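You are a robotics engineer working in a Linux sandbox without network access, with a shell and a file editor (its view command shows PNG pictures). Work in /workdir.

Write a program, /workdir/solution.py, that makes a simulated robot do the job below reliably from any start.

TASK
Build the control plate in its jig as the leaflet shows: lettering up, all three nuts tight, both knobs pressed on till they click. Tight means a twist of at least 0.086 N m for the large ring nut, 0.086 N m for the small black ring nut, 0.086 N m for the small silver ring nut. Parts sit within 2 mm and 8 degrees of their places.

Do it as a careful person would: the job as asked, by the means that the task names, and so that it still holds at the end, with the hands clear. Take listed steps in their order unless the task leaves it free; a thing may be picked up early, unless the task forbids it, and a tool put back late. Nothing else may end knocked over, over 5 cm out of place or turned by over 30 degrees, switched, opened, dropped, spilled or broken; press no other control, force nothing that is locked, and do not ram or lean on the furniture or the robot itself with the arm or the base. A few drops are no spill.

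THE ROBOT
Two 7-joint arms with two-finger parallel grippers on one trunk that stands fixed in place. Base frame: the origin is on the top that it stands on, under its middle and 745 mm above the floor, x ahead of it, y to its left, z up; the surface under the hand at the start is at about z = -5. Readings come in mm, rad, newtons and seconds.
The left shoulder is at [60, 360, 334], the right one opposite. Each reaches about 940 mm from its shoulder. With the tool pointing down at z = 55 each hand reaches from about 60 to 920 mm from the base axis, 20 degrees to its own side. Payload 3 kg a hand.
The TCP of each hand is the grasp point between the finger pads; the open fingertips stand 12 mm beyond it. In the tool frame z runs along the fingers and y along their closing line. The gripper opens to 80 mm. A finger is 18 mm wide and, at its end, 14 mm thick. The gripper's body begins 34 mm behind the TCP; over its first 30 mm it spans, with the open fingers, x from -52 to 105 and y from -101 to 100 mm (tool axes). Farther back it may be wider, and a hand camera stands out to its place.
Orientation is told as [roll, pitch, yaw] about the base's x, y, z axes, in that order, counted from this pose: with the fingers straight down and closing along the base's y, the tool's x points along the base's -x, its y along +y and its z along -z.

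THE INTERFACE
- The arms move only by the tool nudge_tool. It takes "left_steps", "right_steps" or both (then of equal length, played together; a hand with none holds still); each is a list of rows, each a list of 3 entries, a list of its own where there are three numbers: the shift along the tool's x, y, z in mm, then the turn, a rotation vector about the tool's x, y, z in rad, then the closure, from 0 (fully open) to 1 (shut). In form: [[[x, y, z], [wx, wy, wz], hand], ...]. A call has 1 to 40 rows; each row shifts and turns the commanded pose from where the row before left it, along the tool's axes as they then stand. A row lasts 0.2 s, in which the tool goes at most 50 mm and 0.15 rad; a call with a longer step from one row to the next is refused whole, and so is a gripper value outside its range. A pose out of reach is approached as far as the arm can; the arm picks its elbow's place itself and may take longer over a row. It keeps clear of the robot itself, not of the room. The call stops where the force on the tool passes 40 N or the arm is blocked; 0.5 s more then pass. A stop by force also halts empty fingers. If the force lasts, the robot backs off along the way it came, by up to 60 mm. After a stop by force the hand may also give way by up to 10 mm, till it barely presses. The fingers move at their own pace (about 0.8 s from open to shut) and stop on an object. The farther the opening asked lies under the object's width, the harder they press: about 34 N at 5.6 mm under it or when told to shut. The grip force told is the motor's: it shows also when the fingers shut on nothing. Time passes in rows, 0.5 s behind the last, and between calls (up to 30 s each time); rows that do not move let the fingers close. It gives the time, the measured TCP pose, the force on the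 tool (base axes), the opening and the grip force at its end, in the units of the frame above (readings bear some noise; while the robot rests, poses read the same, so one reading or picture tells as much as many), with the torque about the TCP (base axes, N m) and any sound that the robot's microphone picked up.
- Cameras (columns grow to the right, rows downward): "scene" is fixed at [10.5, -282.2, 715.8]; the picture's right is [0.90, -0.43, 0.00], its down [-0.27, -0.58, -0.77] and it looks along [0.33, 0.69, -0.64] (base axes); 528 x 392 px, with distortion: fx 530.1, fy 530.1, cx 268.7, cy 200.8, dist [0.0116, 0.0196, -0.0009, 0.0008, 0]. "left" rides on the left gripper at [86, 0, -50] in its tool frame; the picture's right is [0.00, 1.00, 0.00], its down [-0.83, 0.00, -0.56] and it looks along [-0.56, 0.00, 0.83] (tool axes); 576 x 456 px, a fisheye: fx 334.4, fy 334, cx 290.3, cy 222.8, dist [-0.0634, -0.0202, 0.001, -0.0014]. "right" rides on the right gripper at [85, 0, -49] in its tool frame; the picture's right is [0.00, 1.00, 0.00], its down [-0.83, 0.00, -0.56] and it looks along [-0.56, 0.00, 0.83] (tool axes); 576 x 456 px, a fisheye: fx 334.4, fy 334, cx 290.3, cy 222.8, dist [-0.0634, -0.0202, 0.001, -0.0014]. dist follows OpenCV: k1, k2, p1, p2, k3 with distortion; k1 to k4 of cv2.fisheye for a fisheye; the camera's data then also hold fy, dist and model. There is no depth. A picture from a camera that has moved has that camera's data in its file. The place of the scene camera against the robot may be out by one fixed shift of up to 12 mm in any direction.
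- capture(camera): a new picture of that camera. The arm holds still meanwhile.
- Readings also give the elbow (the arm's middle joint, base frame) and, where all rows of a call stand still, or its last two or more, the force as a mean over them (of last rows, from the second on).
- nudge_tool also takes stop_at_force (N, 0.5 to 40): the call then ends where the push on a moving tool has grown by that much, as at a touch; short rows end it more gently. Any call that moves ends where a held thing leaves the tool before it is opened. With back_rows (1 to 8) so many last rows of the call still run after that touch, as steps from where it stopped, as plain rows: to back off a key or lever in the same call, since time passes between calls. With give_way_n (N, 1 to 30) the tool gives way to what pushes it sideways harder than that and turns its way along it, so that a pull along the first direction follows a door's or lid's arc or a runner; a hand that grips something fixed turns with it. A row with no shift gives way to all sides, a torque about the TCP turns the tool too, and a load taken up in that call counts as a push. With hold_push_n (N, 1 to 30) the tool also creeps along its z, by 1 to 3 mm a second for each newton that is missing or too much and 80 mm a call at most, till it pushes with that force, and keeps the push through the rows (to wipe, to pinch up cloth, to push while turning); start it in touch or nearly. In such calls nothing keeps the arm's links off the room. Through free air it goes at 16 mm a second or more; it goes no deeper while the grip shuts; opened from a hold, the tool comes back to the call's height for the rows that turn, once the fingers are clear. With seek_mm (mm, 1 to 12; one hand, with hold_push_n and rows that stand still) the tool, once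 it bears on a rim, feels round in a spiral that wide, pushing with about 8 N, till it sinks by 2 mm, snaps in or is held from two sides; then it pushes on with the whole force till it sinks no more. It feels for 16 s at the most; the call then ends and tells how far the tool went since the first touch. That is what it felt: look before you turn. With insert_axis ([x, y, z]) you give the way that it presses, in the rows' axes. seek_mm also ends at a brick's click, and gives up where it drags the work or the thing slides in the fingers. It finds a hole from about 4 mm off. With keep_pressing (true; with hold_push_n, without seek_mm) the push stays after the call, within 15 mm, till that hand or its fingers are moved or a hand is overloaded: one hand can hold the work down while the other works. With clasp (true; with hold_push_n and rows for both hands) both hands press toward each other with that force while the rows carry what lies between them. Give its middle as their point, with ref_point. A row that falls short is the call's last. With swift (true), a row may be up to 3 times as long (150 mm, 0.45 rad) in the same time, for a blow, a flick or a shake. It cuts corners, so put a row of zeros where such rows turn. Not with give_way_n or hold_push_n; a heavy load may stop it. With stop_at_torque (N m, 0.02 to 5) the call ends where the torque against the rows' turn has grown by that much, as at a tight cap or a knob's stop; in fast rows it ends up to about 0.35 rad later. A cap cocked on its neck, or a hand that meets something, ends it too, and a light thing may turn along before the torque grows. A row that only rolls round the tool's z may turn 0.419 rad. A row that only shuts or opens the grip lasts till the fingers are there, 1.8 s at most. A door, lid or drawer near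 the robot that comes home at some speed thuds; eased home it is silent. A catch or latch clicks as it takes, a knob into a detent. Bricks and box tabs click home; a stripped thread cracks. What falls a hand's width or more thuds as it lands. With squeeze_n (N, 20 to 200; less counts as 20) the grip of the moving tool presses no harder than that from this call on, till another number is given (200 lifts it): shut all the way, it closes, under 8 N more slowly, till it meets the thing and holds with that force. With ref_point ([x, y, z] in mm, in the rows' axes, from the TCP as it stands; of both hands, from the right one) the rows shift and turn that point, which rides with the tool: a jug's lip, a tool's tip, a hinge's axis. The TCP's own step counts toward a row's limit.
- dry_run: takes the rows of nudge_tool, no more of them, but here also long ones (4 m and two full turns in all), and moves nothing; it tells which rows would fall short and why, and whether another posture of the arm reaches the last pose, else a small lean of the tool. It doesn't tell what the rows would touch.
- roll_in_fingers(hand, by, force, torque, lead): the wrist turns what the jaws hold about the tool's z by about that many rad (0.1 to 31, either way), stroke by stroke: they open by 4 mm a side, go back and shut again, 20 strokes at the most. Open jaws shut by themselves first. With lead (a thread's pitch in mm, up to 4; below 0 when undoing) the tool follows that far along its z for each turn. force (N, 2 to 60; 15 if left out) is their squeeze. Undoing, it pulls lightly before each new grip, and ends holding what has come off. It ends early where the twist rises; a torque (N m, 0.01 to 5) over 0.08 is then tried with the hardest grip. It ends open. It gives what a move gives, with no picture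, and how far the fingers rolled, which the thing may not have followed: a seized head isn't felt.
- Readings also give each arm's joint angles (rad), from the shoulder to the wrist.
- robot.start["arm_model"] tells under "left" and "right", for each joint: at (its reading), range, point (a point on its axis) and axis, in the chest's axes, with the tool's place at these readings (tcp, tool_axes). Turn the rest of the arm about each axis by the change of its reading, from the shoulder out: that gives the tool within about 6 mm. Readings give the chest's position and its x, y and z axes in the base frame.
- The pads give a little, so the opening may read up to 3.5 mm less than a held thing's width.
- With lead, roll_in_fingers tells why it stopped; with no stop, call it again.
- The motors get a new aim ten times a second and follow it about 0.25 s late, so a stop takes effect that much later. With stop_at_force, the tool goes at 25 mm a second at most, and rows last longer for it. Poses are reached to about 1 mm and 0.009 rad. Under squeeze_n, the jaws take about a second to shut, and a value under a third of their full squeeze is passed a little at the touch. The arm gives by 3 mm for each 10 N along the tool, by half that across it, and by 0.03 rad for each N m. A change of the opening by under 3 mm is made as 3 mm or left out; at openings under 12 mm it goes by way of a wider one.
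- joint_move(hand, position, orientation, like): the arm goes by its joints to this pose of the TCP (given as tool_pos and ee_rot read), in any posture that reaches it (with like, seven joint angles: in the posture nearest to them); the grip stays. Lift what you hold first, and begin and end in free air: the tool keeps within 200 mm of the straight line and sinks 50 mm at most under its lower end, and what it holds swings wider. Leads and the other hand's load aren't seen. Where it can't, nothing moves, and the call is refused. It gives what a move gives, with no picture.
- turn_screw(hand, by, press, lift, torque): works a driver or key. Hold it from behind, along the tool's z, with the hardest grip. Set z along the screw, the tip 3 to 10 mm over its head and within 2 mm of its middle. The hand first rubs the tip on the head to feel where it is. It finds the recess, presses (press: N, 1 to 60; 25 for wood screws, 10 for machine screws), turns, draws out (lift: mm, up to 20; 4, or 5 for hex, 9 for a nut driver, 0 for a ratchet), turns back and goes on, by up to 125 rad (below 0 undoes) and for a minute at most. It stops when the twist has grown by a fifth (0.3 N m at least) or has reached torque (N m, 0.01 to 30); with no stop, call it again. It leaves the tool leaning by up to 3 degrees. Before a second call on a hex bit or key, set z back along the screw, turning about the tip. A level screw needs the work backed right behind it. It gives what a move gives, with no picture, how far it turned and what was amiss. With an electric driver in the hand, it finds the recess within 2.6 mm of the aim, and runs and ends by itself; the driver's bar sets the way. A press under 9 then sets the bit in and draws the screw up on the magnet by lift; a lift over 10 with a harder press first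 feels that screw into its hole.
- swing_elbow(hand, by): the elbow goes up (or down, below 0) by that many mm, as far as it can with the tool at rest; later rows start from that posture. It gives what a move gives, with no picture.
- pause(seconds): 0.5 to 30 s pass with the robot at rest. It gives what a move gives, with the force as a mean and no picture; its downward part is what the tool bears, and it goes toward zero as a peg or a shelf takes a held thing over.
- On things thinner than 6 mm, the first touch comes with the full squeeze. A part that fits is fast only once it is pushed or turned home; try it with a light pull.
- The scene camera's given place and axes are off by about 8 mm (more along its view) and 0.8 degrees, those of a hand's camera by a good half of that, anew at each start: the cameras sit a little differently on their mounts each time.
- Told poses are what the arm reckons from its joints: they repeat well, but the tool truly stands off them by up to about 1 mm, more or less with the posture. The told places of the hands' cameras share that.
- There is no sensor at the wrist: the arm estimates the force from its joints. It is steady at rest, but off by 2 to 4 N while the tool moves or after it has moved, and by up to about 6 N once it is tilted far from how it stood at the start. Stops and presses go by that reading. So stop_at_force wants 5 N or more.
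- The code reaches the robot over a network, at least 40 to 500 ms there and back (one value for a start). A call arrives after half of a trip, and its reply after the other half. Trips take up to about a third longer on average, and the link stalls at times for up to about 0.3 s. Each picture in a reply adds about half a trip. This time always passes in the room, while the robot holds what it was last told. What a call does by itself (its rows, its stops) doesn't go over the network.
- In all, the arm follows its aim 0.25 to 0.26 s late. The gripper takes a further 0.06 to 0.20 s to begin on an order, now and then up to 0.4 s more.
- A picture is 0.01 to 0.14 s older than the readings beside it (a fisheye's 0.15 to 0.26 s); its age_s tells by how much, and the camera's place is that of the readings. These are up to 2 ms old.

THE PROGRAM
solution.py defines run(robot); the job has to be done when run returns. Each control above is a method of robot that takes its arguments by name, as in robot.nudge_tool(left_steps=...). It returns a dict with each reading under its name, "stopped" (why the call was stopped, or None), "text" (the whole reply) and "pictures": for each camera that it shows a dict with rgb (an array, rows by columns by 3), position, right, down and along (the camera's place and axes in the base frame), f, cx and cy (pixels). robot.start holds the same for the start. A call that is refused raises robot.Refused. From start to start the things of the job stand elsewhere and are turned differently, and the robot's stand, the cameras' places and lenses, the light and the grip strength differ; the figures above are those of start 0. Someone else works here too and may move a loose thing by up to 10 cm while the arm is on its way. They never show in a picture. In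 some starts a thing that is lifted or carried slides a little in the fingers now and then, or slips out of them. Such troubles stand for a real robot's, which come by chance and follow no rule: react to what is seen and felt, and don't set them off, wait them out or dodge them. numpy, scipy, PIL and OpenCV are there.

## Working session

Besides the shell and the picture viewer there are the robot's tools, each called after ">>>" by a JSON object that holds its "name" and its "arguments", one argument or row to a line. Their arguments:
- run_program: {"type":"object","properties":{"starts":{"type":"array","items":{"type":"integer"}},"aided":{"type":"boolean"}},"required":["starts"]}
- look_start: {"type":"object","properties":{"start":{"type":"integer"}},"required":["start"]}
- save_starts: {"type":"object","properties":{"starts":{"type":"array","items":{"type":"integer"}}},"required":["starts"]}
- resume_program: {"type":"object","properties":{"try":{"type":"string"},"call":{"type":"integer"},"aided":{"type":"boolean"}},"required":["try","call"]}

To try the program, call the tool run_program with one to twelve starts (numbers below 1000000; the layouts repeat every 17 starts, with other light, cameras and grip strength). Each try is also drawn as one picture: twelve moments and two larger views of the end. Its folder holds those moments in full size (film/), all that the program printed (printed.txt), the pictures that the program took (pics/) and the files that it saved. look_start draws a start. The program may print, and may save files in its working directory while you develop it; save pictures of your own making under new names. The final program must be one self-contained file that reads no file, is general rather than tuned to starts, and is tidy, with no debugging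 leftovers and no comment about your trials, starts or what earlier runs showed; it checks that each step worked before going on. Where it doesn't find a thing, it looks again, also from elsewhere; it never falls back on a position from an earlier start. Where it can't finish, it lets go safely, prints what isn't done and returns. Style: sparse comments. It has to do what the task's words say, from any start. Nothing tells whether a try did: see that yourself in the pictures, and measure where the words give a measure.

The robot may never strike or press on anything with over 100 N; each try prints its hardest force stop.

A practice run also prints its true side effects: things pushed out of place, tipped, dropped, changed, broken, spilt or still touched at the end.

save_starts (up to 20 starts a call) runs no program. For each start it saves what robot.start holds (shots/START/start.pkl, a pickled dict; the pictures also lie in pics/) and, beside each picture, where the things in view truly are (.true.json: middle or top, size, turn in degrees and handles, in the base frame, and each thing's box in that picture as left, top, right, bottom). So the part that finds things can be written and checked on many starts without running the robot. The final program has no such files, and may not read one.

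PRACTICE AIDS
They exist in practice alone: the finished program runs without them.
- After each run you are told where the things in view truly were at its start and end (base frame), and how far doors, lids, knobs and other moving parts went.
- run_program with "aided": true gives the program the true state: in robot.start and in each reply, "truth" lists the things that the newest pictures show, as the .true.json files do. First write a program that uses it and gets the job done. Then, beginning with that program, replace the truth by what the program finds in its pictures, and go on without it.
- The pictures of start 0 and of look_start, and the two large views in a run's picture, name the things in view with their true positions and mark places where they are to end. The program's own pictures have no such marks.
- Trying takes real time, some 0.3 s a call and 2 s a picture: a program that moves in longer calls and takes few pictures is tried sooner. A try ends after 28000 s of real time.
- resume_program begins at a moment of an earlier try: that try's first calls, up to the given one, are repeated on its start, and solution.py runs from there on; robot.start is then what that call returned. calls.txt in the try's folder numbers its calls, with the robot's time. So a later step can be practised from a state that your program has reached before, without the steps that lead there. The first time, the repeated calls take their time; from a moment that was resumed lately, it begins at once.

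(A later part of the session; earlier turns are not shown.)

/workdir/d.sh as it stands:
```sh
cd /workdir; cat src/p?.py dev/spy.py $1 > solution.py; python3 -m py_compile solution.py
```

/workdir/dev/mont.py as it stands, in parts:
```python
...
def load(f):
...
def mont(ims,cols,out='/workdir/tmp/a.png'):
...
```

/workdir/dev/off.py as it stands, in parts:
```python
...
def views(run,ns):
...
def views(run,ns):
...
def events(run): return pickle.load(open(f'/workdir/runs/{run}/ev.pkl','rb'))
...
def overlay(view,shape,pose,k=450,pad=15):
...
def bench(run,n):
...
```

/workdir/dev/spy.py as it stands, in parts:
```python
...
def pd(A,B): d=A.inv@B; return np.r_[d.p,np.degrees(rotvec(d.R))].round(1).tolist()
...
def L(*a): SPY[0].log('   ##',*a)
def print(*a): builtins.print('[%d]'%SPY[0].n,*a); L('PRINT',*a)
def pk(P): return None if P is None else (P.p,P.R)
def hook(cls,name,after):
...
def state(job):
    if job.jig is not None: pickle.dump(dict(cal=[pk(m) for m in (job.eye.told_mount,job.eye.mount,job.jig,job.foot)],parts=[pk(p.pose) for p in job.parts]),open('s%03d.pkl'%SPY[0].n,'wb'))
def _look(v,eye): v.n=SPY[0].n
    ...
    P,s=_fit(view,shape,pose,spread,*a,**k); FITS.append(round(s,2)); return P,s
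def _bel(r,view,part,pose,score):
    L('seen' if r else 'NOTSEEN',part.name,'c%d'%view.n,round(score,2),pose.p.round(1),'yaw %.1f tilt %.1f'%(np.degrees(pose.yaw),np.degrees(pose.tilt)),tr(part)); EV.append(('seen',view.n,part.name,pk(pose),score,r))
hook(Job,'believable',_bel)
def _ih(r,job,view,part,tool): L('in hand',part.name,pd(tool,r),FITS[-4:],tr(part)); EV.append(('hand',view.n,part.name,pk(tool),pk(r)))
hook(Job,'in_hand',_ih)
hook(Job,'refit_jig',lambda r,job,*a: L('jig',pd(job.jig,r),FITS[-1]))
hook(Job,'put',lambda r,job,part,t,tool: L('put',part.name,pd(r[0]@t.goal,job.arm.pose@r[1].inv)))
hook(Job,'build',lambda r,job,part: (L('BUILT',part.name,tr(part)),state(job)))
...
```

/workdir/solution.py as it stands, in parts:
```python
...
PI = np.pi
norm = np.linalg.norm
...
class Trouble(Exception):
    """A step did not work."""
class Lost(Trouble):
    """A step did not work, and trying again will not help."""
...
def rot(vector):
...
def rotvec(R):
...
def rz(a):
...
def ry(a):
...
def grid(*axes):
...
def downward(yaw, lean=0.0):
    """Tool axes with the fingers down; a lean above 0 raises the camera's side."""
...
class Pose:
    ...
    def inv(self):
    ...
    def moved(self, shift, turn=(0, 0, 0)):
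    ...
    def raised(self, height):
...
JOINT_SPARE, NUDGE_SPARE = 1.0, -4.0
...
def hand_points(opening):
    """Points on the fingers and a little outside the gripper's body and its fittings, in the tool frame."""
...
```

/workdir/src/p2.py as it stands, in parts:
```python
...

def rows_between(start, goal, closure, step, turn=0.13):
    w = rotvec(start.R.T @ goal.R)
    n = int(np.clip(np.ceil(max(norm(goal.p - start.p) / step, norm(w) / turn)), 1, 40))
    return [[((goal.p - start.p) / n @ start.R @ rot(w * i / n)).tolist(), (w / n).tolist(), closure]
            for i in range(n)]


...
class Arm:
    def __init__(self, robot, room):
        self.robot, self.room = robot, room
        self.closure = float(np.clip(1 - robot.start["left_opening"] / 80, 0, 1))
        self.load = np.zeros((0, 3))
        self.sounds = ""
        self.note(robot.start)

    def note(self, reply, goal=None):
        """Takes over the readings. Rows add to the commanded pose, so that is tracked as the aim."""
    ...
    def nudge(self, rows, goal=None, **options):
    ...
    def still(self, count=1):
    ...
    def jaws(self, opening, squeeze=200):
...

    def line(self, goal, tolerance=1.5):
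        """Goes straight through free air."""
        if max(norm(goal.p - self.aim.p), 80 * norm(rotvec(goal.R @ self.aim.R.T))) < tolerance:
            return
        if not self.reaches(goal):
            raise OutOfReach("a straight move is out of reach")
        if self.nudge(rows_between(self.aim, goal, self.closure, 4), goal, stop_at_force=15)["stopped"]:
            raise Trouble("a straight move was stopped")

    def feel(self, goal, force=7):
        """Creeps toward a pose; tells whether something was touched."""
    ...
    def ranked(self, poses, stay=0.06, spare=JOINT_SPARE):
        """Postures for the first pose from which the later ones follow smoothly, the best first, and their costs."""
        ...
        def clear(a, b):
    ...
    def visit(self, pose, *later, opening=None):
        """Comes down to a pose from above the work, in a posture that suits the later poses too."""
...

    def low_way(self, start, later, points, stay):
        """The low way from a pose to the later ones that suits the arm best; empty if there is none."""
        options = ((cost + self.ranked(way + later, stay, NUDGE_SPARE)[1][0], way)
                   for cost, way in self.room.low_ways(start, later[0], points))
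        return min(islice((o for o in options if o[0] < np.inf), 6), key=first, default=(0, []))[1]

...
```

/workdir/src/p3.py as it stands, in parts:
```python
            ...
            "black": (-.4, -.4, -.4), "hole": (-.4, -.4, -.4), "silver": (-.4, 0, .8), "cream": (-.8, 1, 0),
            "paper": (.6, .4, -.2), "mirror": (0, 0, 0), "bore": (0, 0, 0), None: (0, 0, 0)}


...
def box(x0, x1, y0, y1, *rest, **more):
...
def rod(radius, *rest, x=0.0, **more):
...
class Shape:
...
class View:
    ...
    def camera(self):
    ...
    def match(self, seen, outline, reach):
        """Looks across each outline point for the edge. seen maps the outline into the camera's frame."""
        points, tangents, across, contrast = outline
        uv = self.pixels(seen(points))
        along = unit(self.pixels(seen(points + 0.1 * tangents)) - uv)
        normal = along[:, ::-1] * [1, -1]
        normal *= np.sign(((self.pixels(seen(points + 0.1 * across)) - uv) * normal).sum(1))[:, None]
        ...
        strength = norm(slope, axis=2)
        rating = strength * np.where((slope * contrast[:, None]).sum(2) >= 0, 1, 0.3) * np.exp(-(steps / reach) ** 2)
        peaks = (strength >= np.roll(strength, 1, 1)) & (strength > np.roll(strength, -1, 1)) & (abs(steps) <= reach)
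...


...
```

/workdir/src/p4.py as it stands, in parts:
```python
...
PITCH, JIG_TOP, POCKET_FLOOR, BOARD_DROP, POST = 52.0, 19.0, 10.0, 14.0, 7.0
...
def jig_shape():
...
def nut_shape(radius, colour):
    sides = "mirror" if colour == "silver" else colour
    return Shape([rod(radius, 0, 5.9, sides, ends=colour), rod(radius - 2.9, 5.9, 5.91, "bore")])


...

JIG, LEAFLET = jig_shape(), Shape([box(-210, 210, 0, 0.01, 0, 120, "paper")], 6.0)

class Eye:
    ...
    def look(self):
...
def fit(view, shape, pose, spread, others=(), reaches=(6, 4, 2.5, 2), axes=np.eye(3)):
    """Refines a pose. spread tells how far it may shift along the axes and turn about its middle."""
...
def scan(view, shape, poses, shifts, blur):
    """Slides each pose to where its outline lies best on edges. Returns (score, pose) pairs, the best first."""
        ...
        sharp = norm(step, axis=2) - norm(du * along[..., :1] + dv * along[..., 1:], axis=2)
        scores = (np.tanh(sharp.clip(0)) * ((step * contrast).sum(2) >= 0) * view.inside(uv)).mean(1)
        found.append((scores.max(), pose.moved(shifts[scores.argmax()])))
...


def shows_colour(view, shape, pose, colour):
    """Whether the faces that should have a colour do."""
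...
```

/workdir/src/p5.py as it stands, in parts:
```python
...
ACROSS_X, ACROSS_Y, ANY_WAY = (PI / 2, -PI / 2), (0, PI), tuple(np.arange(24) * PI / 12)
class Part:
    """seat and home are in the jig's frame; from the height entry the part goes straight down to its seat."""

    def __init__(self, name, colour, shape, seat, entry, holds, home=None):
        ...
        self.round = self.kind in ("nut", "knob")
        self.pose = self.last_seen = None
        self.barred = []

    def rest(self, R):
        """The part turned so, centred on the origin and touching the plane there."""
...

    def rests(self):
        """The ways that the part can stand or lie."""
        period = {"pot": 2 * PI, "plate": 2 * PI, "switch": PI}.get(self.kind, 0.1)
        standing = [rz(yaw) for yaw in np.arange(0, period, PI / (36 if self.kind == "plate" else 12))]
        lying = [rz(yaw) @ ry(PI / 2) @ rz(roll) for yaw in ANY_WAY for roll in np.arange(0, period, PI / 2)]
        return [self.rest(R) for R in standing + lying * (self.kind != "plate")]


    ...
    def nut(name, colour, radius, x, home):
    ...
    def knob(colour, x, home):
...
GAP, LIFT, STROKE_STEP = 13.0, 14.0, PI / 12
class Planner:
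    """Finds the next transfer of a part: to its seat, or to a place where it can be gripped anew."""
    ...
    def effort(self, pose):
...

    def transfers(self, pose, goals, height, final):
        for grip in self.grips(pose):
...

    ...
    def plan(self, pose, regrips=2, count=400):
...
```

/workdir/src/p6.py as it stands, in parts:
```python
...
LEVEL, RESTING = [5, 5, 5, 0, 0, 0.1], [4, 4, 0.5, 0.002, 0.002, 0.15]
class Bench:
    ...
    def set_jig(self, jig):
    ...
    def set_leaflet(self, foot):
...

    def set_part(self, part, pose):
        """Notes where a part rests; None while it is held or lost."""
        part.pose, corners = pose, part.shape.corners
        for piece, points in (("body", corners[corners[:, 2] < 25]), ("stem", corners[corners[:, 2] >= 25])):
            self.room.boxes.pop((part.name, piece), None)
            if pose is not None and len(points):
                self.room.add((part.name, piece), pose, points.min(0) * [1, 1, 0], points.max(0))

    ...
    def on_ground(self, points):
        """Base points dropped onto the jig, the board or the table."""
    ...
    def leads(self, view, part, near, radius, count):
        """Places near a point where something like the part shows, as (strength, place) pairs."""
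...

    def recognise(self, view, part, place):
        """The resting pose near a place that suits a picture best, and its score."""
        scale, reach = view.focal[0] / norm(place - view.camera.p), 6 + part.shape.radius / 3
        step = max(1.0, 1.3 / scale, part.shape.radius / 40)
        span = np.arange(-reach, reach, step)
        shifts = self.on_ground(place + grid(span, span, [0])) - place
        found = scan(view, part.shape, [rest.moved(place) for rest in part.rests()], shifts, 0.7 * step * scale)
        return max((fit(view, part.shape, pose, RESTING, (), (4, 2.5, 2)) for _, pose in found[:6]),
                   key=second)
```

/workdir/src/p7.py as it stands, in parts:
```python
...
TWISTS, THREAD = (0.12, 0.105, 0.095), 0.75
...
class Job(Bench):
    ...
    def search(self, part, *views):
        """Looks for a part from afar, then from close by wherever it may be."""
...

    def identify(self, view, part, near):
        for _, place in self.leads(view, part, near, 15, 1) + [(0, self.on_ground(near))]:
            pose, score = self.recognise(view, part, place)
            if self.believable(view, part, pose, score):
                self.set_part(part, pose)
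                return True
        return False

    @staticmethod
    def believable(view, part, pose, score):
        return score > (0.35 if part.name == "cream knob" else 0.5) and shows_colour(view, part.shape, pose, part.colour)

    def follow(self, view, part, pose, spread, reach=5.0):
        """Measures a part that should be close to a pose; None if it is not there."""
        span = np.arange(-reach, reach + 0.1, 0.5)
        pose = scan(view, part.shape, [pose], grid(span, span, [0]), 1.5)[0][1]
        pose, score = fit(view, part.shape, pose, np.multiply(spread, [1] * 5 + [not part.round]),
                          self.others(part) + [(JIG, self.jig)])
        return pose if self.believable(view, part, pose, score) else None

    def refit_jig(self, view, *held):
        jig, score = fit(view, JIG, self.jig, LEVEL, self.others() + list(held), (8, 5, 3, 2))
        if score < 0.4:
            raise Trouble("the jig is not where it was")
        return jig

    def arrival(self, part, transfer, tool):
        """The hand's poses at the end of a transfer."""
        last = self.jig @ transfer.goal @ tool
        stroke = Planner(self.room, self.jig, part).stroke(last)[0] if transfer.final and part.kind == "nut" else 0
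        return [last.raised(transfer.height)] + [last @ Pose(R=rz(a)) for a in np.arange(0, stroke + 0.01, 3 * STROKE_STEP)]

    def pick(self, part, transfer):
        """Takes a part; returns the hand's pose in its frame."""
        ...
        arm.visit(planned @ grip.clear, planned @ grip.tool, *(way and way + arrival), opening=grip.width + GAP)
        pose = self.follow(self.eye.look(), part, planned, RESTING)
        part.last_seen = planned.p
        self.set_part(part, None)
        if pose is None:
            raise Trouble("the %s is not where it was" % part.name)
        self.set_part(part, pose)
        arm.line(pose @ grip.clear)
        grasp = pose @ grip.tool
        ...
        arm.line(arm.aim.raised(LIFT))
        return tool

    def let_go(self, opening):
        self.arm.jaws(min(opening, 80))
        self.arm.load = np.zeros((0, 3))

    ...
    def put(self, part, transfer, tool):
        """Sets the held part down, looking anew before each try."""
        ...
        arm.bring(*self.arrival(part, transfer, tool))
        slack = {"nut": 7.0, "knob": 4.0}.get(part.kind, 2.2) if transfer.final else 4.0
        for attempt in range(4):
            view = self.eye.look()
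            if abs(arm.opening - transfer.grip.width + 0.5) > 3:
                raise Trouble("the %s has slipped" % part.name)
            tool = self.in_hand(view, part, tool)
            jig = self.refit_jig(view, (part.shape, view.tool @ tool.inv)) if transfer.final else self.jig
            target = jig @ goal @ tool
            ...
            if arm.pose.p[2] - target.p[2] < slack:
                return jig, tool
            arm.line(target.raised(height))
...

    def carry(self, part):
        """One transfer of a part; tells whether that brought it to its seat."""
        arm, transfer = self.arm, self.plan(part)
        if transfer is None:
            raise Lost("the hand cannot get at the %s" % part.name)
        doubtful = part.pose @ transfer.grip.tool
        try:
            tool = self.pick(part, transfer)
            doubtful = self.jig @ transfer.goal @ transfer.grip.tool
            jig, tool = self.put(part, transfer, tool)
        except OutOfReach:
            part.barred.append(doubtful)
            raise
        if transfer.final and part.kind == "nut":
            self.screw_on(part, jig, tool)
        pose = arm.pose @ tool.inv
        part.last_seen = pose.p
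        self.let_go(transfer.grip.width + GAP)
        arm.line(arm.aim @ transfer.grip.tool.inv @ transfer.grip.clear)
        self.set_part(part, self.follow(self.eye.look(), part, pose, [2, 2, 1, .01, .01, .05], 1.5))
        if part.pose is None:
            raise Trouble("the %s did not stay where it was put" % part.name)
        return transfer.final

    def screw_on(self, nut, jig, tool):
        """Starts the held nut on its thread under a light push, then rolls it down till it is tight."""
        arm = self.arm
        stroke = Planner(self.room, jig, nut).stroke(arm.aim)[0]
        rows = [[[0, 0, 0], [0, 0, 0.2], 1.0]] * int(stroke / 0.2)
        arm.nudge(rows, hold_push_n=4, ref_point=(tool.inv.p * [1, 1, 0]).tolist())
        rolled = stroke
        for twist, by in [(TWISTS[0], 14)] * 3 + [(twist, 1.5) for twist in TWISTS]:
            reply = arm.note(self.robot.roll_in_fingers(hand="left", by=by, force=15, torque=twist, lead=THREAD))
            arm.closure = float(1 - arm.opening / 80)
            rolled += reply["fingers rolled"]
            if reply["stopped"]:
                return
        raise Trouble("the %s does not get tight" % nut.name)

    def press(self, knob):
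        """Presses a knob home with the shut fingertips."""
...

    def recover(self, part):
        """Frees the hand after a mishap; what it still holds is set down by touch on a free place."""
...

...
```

```bash
cd /workdir && cp -r src tmp/src_023 && python3 - <<'E'
import re
def sub(f,a,b,c=1):
    s=open(f).read(); assert a in s,(f,a); open(f,'w').write(s.replace(a,b) if c==0 else s.replace(a,b,c))
sub('src/p3.py','''            "paper": (.6, .4, -.2), "mirror": (0, 0, 0), "bore": (0, 0, 0), None: (0, 0, 0)}
''','''            "graphite": (-.6, 0, .6), "paper": (.6, .4, -.2), "mirror": (0, 0, 0), "bore": (0, 0, 0), None: (0, 0, 0)}


def agrees(step, contrast):
    return (step * contrast).sum(-1) >= -0.1 * norm(step, axis=-1) * norm(contrast, axis=-1)
''')
sub('src/p3.py','np.where((slope * contrast[:, None]).sum(2) >= 0, 1, 0.3)','np.where(agrees(slope, contrast[:, None]), 1, 0.3)')
sub('src/p4.py','((step * contrast).sum(2) >= 0)','agrees(step, contrast)')
sub('src/p4.py','''    sides = "mirror" if colour == "silver" else colour
    return Shape([rod(radius, 0, 5.9, sides, ends=colour),''','''    sides, ends = ("mirror", "silver") if colour == "silver" else ("black", "graphite")
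    return Shape([rod(radius, 0, 5.9, sides, ends=ends),''')
sub('src/p5.py','''        self.pose = self.last_seen = None
''','''        self.period = {"pot": 2 * PI, "plate": 2 * PI, "switch": PI}.get(self.kind, 0.1)
        self.pose = self.last_seen = None
''')
sub('src/p5.py','''        period = {"pot": 2 * PI, "plate": 2 * PI, "switch": PI}.get(self.kind, 0.1)
        standing = [rz(yaw) for yaw in np.arange(0, period, PI / (36 if self.kind == "plate" else 12))]
        lying = [rz(yaw) @ ry(PI / 2) @ rz(roll) for yaw in ANY_WAY for roll in np.arange(0, period, PI / 2)]
        return [self.rest(R) for R in standing + lying * (self.kind != "plate")]
''','''        standing = [rz(yaw) for yaw in np.arange(0, self.period, PI / (36 if self.kind == "plate" else 12))]
        lying = [rz(yaw) @ ry(PI / 2) @ rz(roll) for yaw in ANY_WAY for roll in np.arange(0, self.period, PI / 2)]
        return [self.rest(R) for R in standing + lying * (self.kind != "plate")]

    def turned(self, pose, yaw, roll):
        """A resting pose turned on the spot about the upright and about the part's own axis."""
        return self.rest(rz(yaw) @ pose.R @ rz(roll)).moved(pose.p - self.rest(pose.R).p)
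''')
s=open('src/p6.py').read()
i=s.index('    def recognise')
s=s[:i]+'''    def recognise(self, view, part, place):
        """The resting pose near a place that suits a picture best, and its score."""
        scale, reach = view.focal[0] / norm(place - view.camera.p), 6 + part.shape.radius / 3
        step = max(1.0, 1.3 / scale, part.shape.radius / 40)
        span = np.arange(-reach, reach, step)
        shifts = self.on_ground(place + grid(span, span, [0])) - place
        found = scan(view, part.shape, [rest.moved(place) for rest in part.rests()], shifts, 0.7 * step * scale)
        return max((fit(view, part.shape, pose, RESTING, (), (4, 2.5, 2)) for _, pose in found[:6]), key=second)

    def refine(self, view, part, pose):
        """The best fit near a resting pose, whichever side of the part shows, and its score."""
        span, fits = np.r_[-6:6.1:0.5], []
        for roll in np.arange(0, part.period, PI if part.kind == "plate" else PI / 2):
            poses = [part.turned(pose, yaw, roll) for yaw in ([0] if part.round else np.r_[-6:7:2] / part.shape.radius)]
            start = scan(view, part.shape, poses, grid(span, span, [0]), 1.5)[0][1]
            fits.append(fit(view, part.shape, start, part.freedom(RESTING), self.others(part), (4, 2.5, 2)))
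        return max(fits + [fit(view, part.shape, pose, part.freedom(RESTING), self.others(part))], key=second)

    def refit_jig(self, view, *held):
        """The jig as it shows from here, which takes out the arm's error in this posture."""
        jig, score = fit(view, JIG, self.jig, LEVEL, self.others() + list(held), (8, 5, 3, 2))
        if score < 0.4:
            raise Trouble("the jig is not where it was")
        return jig

    def over_seat(self, view, part):
        """The best fit on the part's way down to its seat, its score, and how far it has yet to go."""
        seat = self.refit_jig(view, (part.shape, self.jig @ part.seat)) @ part.seat
        others, spread = self.others(part) + [(JIG_BLOCK, self.jig)], part.freedom([.1, .1, 3, .01, .01, .02])
        pose, score = max((fit(view, part.shape, seat.raised(rise), spread, others, (3, 2, 2))
                           for rise in np.arange(0, part.slack + 1, 1.3)), key=second)
        return pose, score, pose.p[2] - seat.p[2]
'''
open('src/p6.py','w').write(s)
sub('src/p5.py','''    def rest(self, R):''','''    def freedom(self, spread):
        return np.multiply(spread, [1] * 5 + [not self.round])

    def rest(self, R):''')
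sub('src/p5.py','''        self.pose = self.last_seen = None
''','''        self.slack = {"nut": 7.0, "knob": 4.0}.get(self.kind, 2.2)
        self.pose = self.last_seen = self.proud = None
''')
sub('src/p5.py','''    """seat and home are in the jig's frame; from the height entry the part goes straight down to its seat."""''',
'''    """seat and home are in the jig's frame. From the height entry the part goes straight down to its seat, or to
    within slack of it where it is then screwed or pressed; proud is how far it still stands above the seat."""''')
sub('src/p4.py','JIG, LEAFLET = jig_shape(), Shape([box(-210, 210, 0, 0.01, 0, 120, "paper")], 6.0)',
'''JIG, JIG_BLOCK = jig_shape(), Shape([box(-90, 90, -35, 35, 0, JIG_TOP, "silver")], 500)
LEAFLET = Shape([box(-210, 210, 0, 0.01, 0, 120, "paper")], 6.0)''')
sub('src/p6.py','''    def set_part(self, part, pose):
        """Notes where a part rests; None while it is held or lost."""
        part.pose, corners = pose, part.shape.corners
''','''    def set_part(self, part, pose):
        """Notes where a part rests; None while it is held or lost."""
        if part.pose is not None:
            part.last_seen = part.pose(part.shape.middle)
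        part.pose, corners = pose, part.shape.corners
''')
s=open('src/p7.py').read()
a=s.index('    def identify'); b=s.index('    def arrival')
s=s[:a]+'''    def identify(self, view, part, near):
        places = [place for _, place in self.leads(view, part, near, 15, 1)] + [self.on_ground(near)]
        pose = max((self.recognise(view, part, place) for place in places), key=second)[0]
        fits = [self.refine(view, part, pose)]
        if part.home and norm((self.jig(part.home.p) - near)[:2]) < 20:
            pose, score = self.refine(view, part, self.jig @ part.home)
            fits.append((pose, score + 0.05))
        if norm((self.jig(part.seat.p) - near)[:2]) < 35 and self.seated(view, part, fits[0][1] - 0.1):
            return True
        return self.accept(view, part, *max(fits, key=second))

    def accept(self, view, part, pose, score):
        """Notes a fit as the part's pose if the picture bears it out, else notes the part as lost."""
        good = score > (0.35 if part.name == "cream knob" else 0.5) and shows_colour(view, part.shape, pose, part.colour)
        self.set_part(part, pose if good else None)
        return good

    def seated(self, view, part, rival=0.0):
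        pose, score, proud = self.over_seat(view, part)
        good = self.accept(view, part, pose, score * (score > rival and proud < part.slack))
        part.proud = proud if good else None
        return good

'''+s[b:]
s=s.replace('''        pose = self.follow(self.eye.look(), part, planned, RESTING)
        part.last_seen = planned.p
        self.set_part(part, None)
        if pose is None:
            raise Trouble("the %s is not where it was" % part.name)
        self.set_part(part, pose)
        arm.line''','''        view = self.eye.look()
        pose, score = self.refine(view, part, planned)
        if not self.accept(view, part, pose, score) or norm(pose.R - planned.R) > 0.4 or norm(pose.p - planned.p) > 7:
            raise Trouble("the %s is not where it was" % part.name)
        arm.line''')
a=s.index('    def carry'); b=s.index('    def recover')
s=s[:a]+'''    def carry(self, part):
        """One transfer of a part."""
        arm, transfer = self.arm, self.plan(part)
        if transfer is None:
            raise Lost("the hand cannot get at the %s" % part.name)
        doubtful = part.pose @ transfer.grip.tool
        try:
            tool = self.pick(part, transfer)
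            doubtful, arm.sounds = self.jig @ transfer.goal @ transfer.grip.tool, ""
            tool = self.put(part, transfer, tool)
        except OutOfReach:
            part.barred.append(doubtful)
            raise
        pose, arm.load = arm.pose @ tool.inv, NOTHING
        part.last_seen = pose(part.shape.middle)
        if transfer.final and part.kind == "nut":
            self.catch_thread(part, tool.inv.p)
        arm.jaws(transfer.grip.width + GAP)
        arm.line(arm.aim @ transfer.grip.tool.inv @ transfer.grip.clear)
        view = self.eye.look()
        if not (self.seated(view, part) if transfer.final else self.accept(view, part, *self.refine(view, part, pose))):
            raise Trouble("the %s did not stay where it was put" % part.name)

    def catch_thread(self, nut, centre):
        """Turns the held nut as far as the wrist goes, under a light push."""
        count = int(Planner(self.room, self.jig, nut).stroke(self.arm.aim)[0] / 0.2)
        self.arm.nudge([[[0, 0, 0], [0, 0, 0.2], 1.0]] * max(count, 1), hold_push_n=4, ref_point=[*centre[:2], 0])

    def hover(self, part, height, opening):
        """Holds the hand upright over a seated part and measures it; returns the hand's pose at that height on it."""
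        arm, planner = self.arm, Planner(self.room, self.jig, part)
        poses = [Pose(part.pose.p + [0, 0, height], downward(yaw)) for yaw in ANY_WAY]
        pose = min(poses, key=lambda p: planner.effort(p) + planner.effort(p.raised(22)) + 0.3 * norm(p.R - arm.aim.R)
                   + (2 * planner.stroke(p)[1] if part.kind == "nut" else 0))
        try:
            arm.shift(pose.raised(22), *planner.turns(pose), opening=opening)
        except OutOfReach:
            part.barred.append(pose)
            raise
        if not self.seated(self.eye.look(), part):
            raise Trouble("the %s is not on its place" % part.name)
        return Pose(part.pose.p + [0, 0, height], pose.R)

    def roll(self, angle, twist):
        reply = self.arm.note(self.robot.roll_in_fingers(hand="left", by=angle, force=15, torque=twist, lead=THREAD))
        self.arm.closure = float(1 - self.arm.opening / 80)
        return reply["fingers rolled"], "twist" in (reply["stopped"] or "")

    def tighten(self, nut):
        """Rolls a nut down its thread, centring the hand anew now and then, till it withstands the twist twice."""
        arm, width, idle = self.arm, nut.holds[0].width, 0.0
        for _ in range(16):
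            pose = self.hover(nut, 13, width + GAP)
            angle = float(np.clip(2 * PI * nut.proud / THREAD + 4, 8, 16))
            pose = pose.raised(max(0, angle / (2 * PI) * THREAD - nut.proud))
            arm.line(pose.raised(20), 0.5)
            if arm.feel(pose) and arm.pose.p[2] > pose.p[2] + 2:
                raise Trouble("the fingers met something beside the %s" % nut.name)
            if nut.proud > 4:
                arm.jaws(0, 25)
                self.catch_thread(nut, [0, 0])
            # Once the nut is down and no stop comes, the fingers slip: less twist is asked.
            twist = TWISTS[min(int(idle / 14), len(TWISTS) - 1)]
            rolled, tight = self.roll(angle, twist)
            tight = tight and self.roll(1.5, twist)[1]
            idle += rolled * (nut.proud < 1.5)
            arm.line(arm.aim.raised(20))
            if tight and self.seated(self.eye.look(), nut) and nut.proud < 2:
                return
        raise Lost("the %s does not get tight" % nut.name)

    def press(self, knob):
        """Presses a knob with the shut fingertips, harder and harder, till it clicks."""
        arm = self.arm
        if "snap" not in arm.sounds:
            pose = self.hover(knob, knob.shape.high[2] + 12, 0)
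            arm.line(pose.raised(10), 0.5)
            arm.feel(pose.raised(-4))
            for push in (20, 30):
                if "snap" not in arm.sounds:
                    arm.nudge(arm.still(8), hold_push_n=push)
            if "snap" not in arm.sounds:
                arm.nudge([[[0, 0, 0.3], [0, 0, 0], 1.0]] * 40, stop_at_force=33)
            arm.line(pose.raised(22), guard=40)
        if "snap" not in arm.sounds:
            raise Trouble("the %s did not click" % knob.name)

    def build(self, part):
        for _ in range(12):
            try:
                self.recover(part)
                if part.pose is None:
                    self.search(part)
                if part.proud is None:
                    self.carry(part)
                if part.proud is not None:
                    return {"nut": self.tighten, "knob": self.press}.get(part.kind, id)(part)
            except Lost:
                raise
            except Trouble as why:
                print("Trying again: %s." % why)
        raise Trouble("the %s could not be fitted" % part.name)

'''+s[b:]
s=s.replace('''        slack = {"nut": 7.0, "knob": 4.0}.get(part.kind, 2.2) if transfer.final else 4.0''','''        slack = part.slack if transfer.final else 4.0''').replace('return jig, tool','return tool').replace('self.arm.load = np.zeros((0, 3))','self.arm.load = NOTHING')
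s=s.replace('''        stroke = Planner(self.room, self.jig, part).stroke(last)[0] if transfer.final and part.kind == "nut" else 0
        return [last.raised(transfer.height)] + [last @ Pose(R=rz(a)) for a in np.arange(0, stroke + 0.01, 3 * STROKE_STEP)]''',
'''        return [last.raised(transfer.height)] + (Planner(self.room, self.jig, part).turns(last) if transfer.final else [last])''')
open('src/p7.py','w').write(s)
sub('src/p5.py','''    def transfers(self''','''    def turns(self, tool):
        """The hand's poses while it works on the seated part."""
        stroke = self.stroke(tool)[0] if self.part.kind == "nut" else 0
        return [tool @ Pose(R=rz(a)) for a in np.arange(0, stroke + 0.01, 3 * STROKE_STEP)]

    def transfers(self''')
sub('src/p2.py','self.load = np.zeros((0, 3))','self.load = NOTHING')
sub('src/p2.py','def rows_between','NOTHING = np.zeros((0, 3))\n\n\ndef rows_between')
sub('src/p2.py','def line(self, goal, tolerance=1.5):','def line(self, goal, tolerance=1.5, guard=15):')
sub('src/p2.py','goal, stop_at_force=15)','goal, stop_at_force=guard)')
sub('src/p2.py','''    def low_way(self''','''    def shift(self, pose, *later, opening):
        """Like visit, but goes straight where the pose is near and the posture suits."""
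        poses = [pose, *later]
        steps = [Pose(pose.p, rot(t * rotvec(pose.R @ self.aim.R.T)) @ self.aim.R) for t in np.linspace(0, 1, 4)]
        near = norm((pose.p - self.aim.p)[:2]) < 8 and self.room.clear(hand_points(opening), steps, 1)
        if near and self.ranked(steps + poses, 1, NUDGE_SPARE)[1][0] < self.ranked(steps[-1:] * 4 + poses, 0, NUDGE_SPARE)[1][0] + 12:
            with suppress(OutOfReach):
                self.line(steps[0])
                self.jaws(opening)
                return self.line(pose)
        return self.visit(*poses, opening=opening)

    def low_way(self''')
# spy
s=open('dev/spy.py').read()
s=s.replace("def _bel(r,view,part,pose,score):","def _bel(r,job,view,part,pose,score):").replace("hook(Job,'believable',_bel)","hook(Job,'accept',_bel)\nhook(Bench,'over_seat',lambda r,job,view,part: L('over_seat',part.name,'score %.2f proud %.1f'%r[1:]))")
s=s.replace("hook(Job,'refit_jig',lambda r,job,*a: L('jig',pd(job.jig,r),FITS[-1]))","LJ=[None]\nhook(Bench,'refit_jig',lambda r,job,*a: (L('jig',pd(job.jig,r),FITS[-1]),LJ.__setitem__(0,r)))")
s=s.replace("pd(r[0]@t.goal,job.arm.pose@r[1].inv)","pd(LJ[0]@t.goal if t.final else job.jig@t.goal,job.arm.pose@r.inv)")
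s=s.replace("parts=[pk(p.pose) for p in job.parts])","parts=[pk(p.pose) for p in job.parts],proud=[p.proud for p in job.parts])")
open('dev/spy.py','w').write(s)
E
cat > dev/resume.py <<'E'

def resume(run,n,built,proud=None):
    s=pickle.load(open('/workdir/runs/%s/s%03d.pkl'%(run,n),'rb'))
    def survey(job):
        job.eye.told_mount,job.eye.mount,jig,foot=[Pose(*a) for a in s['cal']]
        job.set_jig(jig); job.set_leaflet(foot)
        for i,(p,q) in enumerate(zip(job.parts,s['parts'])): job.set_part(p,q and Pose(*q)); p.proud=0 if i<built else proud if i==built else None
    Job.survey=survey; b=Job.build
    Job.build=lambda job,part: None if job.parts.index(part)<built else b(job,part)
E
cat > r.sh <<'E'
# r.sh RUN N BUILT [PROUD] [extra.py]: builds a resuming solution.py with the state inlined
cd /workdir; python3 - "$@" <<'P'
import sys,pickle,numpy as np
run,n,built=sys.argv[1],int(sys.argv[2]),int(sys.argv[3]); proud=sys.argv[4] if len(sys.argv)>4 else 'None'
blob=open('/workdir/runs/%s/s%03d.pkl'%(run,n),'rb').read()
s=open('dev/resume.py').read().replace("pickle.load(open('/workdir/runs/%s/s%03d.pkl'%(run,n),'rb'))","pickle.loads(%r)"%blob)
open('tmp/res.py','w').write(s+"resume(0,0,%d,%s)\n"%(built,proud)+(open(sys.argv[5]).read() if len(sys.argv)>5 else ''))
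P
sh d.sh tmp/res.py
E
cat > tmp/x.py <<'E'
exec(open('/workdir/dev/off.py').read())
ims=[]
for run in ('023_start12','023_start5'):
  for e in events(run):
    if e[0]=='seen':
        v=views(run,[e[1]])[0]; b=bench(run,e[1]); part=[p for p in b.parts if p.name==e[2]][0]; b.set_part(part,None); P=Pose(*e[3]); t=time.time()
        if norm((P.p-b.jig(part.seat.p))[:2])<3: Q,s,pr=b.over_seat(v,part)
        else: Q,s=b.refine(v,part,P); pr=None
        print(run,e[1],e[2],'%.2f -> %.2f'%(e[4],s),pr,(Q.p-P.p).round(1),np.degrees(norm(rotvec(Q.R@P.R.T))).round(1),'%.1fs'%(time.time()-t))
        im=overlay(v,part.shape,Q,260); cv2.putText(im,'%d %.2f'%(e[1],s),(5,15),0,.5,(255,255,255)); ims.append(im)
mont(ims,7)
E
python3 tmp/x.py
```

```text
023_start12 17 blue pot 0.73 -> 0.73 None [-0.1 -0.  -0.2] 0.0 1.0s
023_start12 20 green pot 0.78 -> 0.79 None [-0.   0.   0.1] 0.2 1.0s
023_start12 25 toggle switch 0.80 -> 0.80 None [ 0.   0.1 -0. ] 0.1 0.6s
023_start12 49 toggle switch 0.59 -> 0.55 0.7251329825659418 [ 0.   0.3 -0.2] 0.9 0.3s
023_start12 57 blue pot 0.80 -> 0.80 None [-0.2 -0.   0.1] 0.1 1.0s
023_start12 87 blue pot 0.78 -> 0.76 0.940906388365299 [0.5 0.1 0.5] 0.2 0.3s
023_start12 93 green pot 0.76 -> 0.76 None [0.  0.2 0.1] 0.1 1.0s
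023_start12 119 green pot 0.74 -> 0.73 0.9845244035849028 [ 0.3 -0.3  0.3] 0.6 0.3s
023_start12 127 plate 0.88 -> 0.88 None [ 0. -0.  0.] 0.0 0.5s
023_start12 157 plate 0.88 -> 0.86 0.4288623388137509 [-0.1 -0.2  0. ] 0.6 0.2s
023_start12 164 large nut 0.88 -> 0.89 None [-0.2  0.  -0.2] 0.0 0.1s
023_start12 194 large nut 0.61 -> 0.71 0.3794876108486136 [ 0.1  0.1 -0.3] 145.7 0.3s
023_start12 202 black nut 0.45 -> 0.87 None [ 0.  -3.4  0.2] 0.0 0.1s
023_start12 213 black nut 0.55 -> 0.53 None [-0.9 -2.6 -0. ] 0.0 0.1s
023_start5 21 blue pot 0.69 -> 0.69 None [-0.1  0.   0.2] 0.6 1.0s
023_start5 26 green pot 0.64 -> 0.70 None [ 0.4 -0.4 -0.2] 180.0 1.0s
023_start5 33 toggle switch 0.54 -> 0.54 None [ 0.   0.  -0.1] 0.1 0.4s
023_start5 61 toggle switch 0.68 -> 0.69 1.3178132704873988 [ 0.2 -0.1  1.7] 1.2 0.3s
023_start5 72 blue pot 0.76 -> 0.76 None [-0.1  0.   0. ] 0.0 1.0s
023_start5 104 blue pot 0.73 -> 0.71 0.8581366952420844 [0.7 0.2 0.7] 0.2 0.3s
023_start5 115 green pot 0.47 -> 0.65 None [-0.4 -0.5  0.4] 180.0 1.0s
023_start5 125 green pot 0.57 -> 0.69 None [ 1.9 -1.6 -3.2] 90.0 0.9s
023_start5 132 green pot 0.51 -> 0.62 None [ 1.3 -0.1 -1.7] 90.0 0.9s
023_start5 150 green pot 0.59 -> 0.73 None [ 2.3 -1.9 -3.5] 90.0 0.9s
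023_start5 157 green pot 0.51 -> 0.59 None [ 1.3  0.1 -1.7] 90.0 0.9s
023_start5 176 green pot 0.45 -> 0.45 None [-0.  -0.  -0.1] 0.9 1.0s
023_start5 176 green pot 0.75 -> 0.74 None [0.  0.  0.2] 0.2 1.0s
023_start5 184 green pot 0.64 -> 0.65 None [-0.1 -0.   0.1] 0.0 1.0s
023_start5 222 green pot 0.77 -> 0.77 None [-0.1  0.   0.1] 0.0 1.0s
023_start5 229 green pot 0.72 -> 0.73 None [-0.7  0.2 -0.4] 0.0 0.9s
023_start5 262 green pot 0.75 -> 0.76 None [-0.   0.  -0.1] 0.1 0.9s
023_start5 270 green pot 0.78 -> 0.79 None [-0.1 -0.1  0. ] 0.0 1.0s
023_start5 300 green pot 0.65 -> 0.71 0.36408373394309024 [-1.1 -0.2 -0.7] 0.3 0.3s
023_start5 310 plate 0.83 -> 0.84 None [ 0.  -0.2  0.1] 0.1 0.5s
023_start5 349 plate 0.85 -> 0.72 0.25689096055019434 [-0.1 -2.1  0.1] 1.9 0.2s
023_start5 359 large nut 0.81 -> 0.81 None [-0.1  0.  -0.1] 0.0 0.1s
```

View /workdir/tmp/a.png

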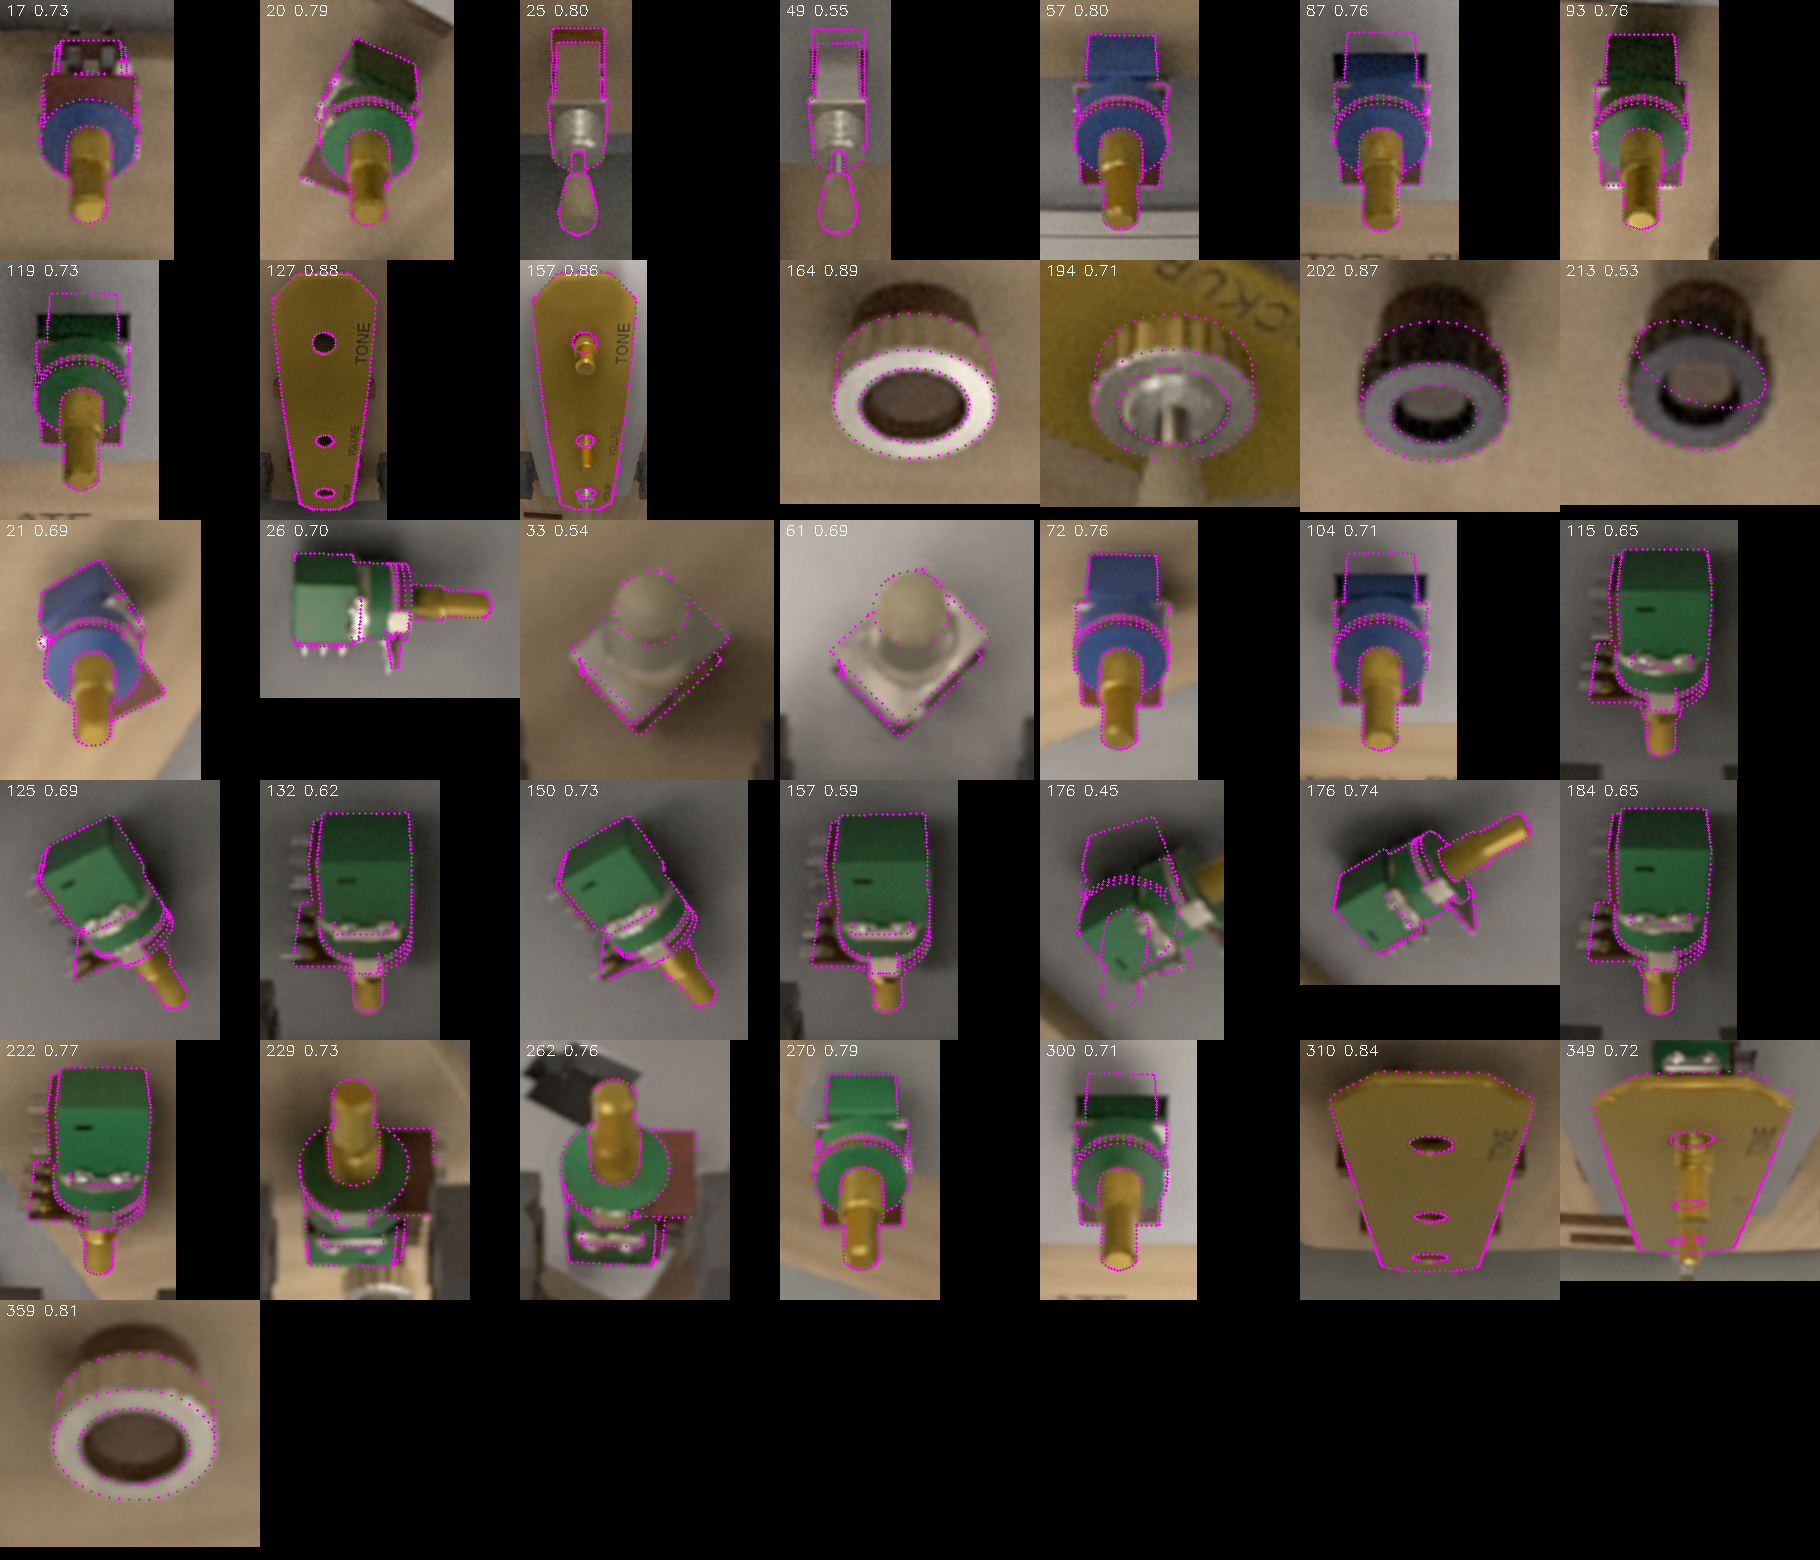

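```bash
cd /workdir && sed -i 's/seat.raised(rise), spread, others, (3, 2, 2))/seat.raised(rise), spread, others, (5, 3, 2))/' src/p6.py && sh r.sh 023_start12 194 5
```

```text
(no output)
```

>>> {"name": "resume_program", "arguments": {
  "try": "023_start12",
  "call": 194,
  "aided": true
}}

```text
start 12: the program ran to its end; ended at 1252 s after 294 calls; force stops 0; side effects: none; picture: runs/024_start12/film.png
truly, at the start (base frame, mm): toggle switch middle [253.0, 654.0, 33.0], turned -91.0 degrees; blue volume pot middle [397.0, 338.0, 29.0], turned 88.0 degrees; green tone pot middle [307.0, 287.0, 29.0], turned 3.0 degrees; brass control plate middle [352.0, 606.0, 15.0], turned -91.0 degrees; large ring nut middle [252.0, 269.0, 17.0], turned -91.0 degrees; small black ring nut middle [251.0, 217.0, 17.0], turned -91.0 degrees; black dome knob middle [337.0, 237.0, 23.0], turned -91.0 degrees; small silver ring nut middle [251.0, 165.0, 17.0], turned -91.0 degrees; cream dome knob middle [336.0, 181.0, 23.0], turned -91.0 degrees; double-coil pickup leaflet middle [544.0, -186.0, 126.0], turned -91.0 degrees; bar magnet middle [344.0, -53.0, 16.0], turned -91.0 degrees; black bobbin middle [329.0, 47.0, 13.0], turned -91.0 degrees; control plate leaflet middle [548.0, 299.0, 126.0], turned -91.0 degrees; steel keeper bar middle [287.0, -52.0, 16.0], turned -91.0 degrees; cream bobbin middle [259.0, 48.0, 13.0], turned -91.0 degrees; alloy jig middle [299.0, 408.0, 17.0], turned -91.0 degrees
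truly, at the end (base frame, mm): toggle switch middle [300.0, 460.0, 43.0], turned -94.0 degrees; blue volume pot middle [296.0, 408.0, 39.0], turned -94.0 degrees; green tone pot middle [295.0, 356.0, 39.0], turned -94.0 degrees; brass control plate middle [299.0, 408.0, 43.0], turned -91.0 degrees; large ring nut middle [300.0, 460.0, 47.0], turned -102.0 degrees; small black ring nut middle [299.0, 408.0, 47.0], turned -122.0 degrees; black dome knob middle [299.0, 408.0, 60.0], turned -91.0 degrees; small silver ring nut middle [298.0, 356.0, 47.0], turned -119.0 degrees; cream dome knob middle [298.0, 356.0, 60.0], turned -91.0 degrees; control plate leaflet middle [548.0, 299.0, 126.0], turned -91.0 degrees; alloy jig middle [299.0, 408.0, 17.0], turned -91.0 degrees; control plate work board middle [299.0, 408.0, 7.0], turned -91.0 degrees; double-coil pickup leaflet middle [544.0, -186.0, 126.0], turned -91.0 degrees; black bobbin middle [329.0, 47.0, 13.0], turned -91.0 degrees
[16] Trying again: a straight move was stopped.
[42] Trying again: the fingers met something beside the black nut.
[294] real 946 s
```

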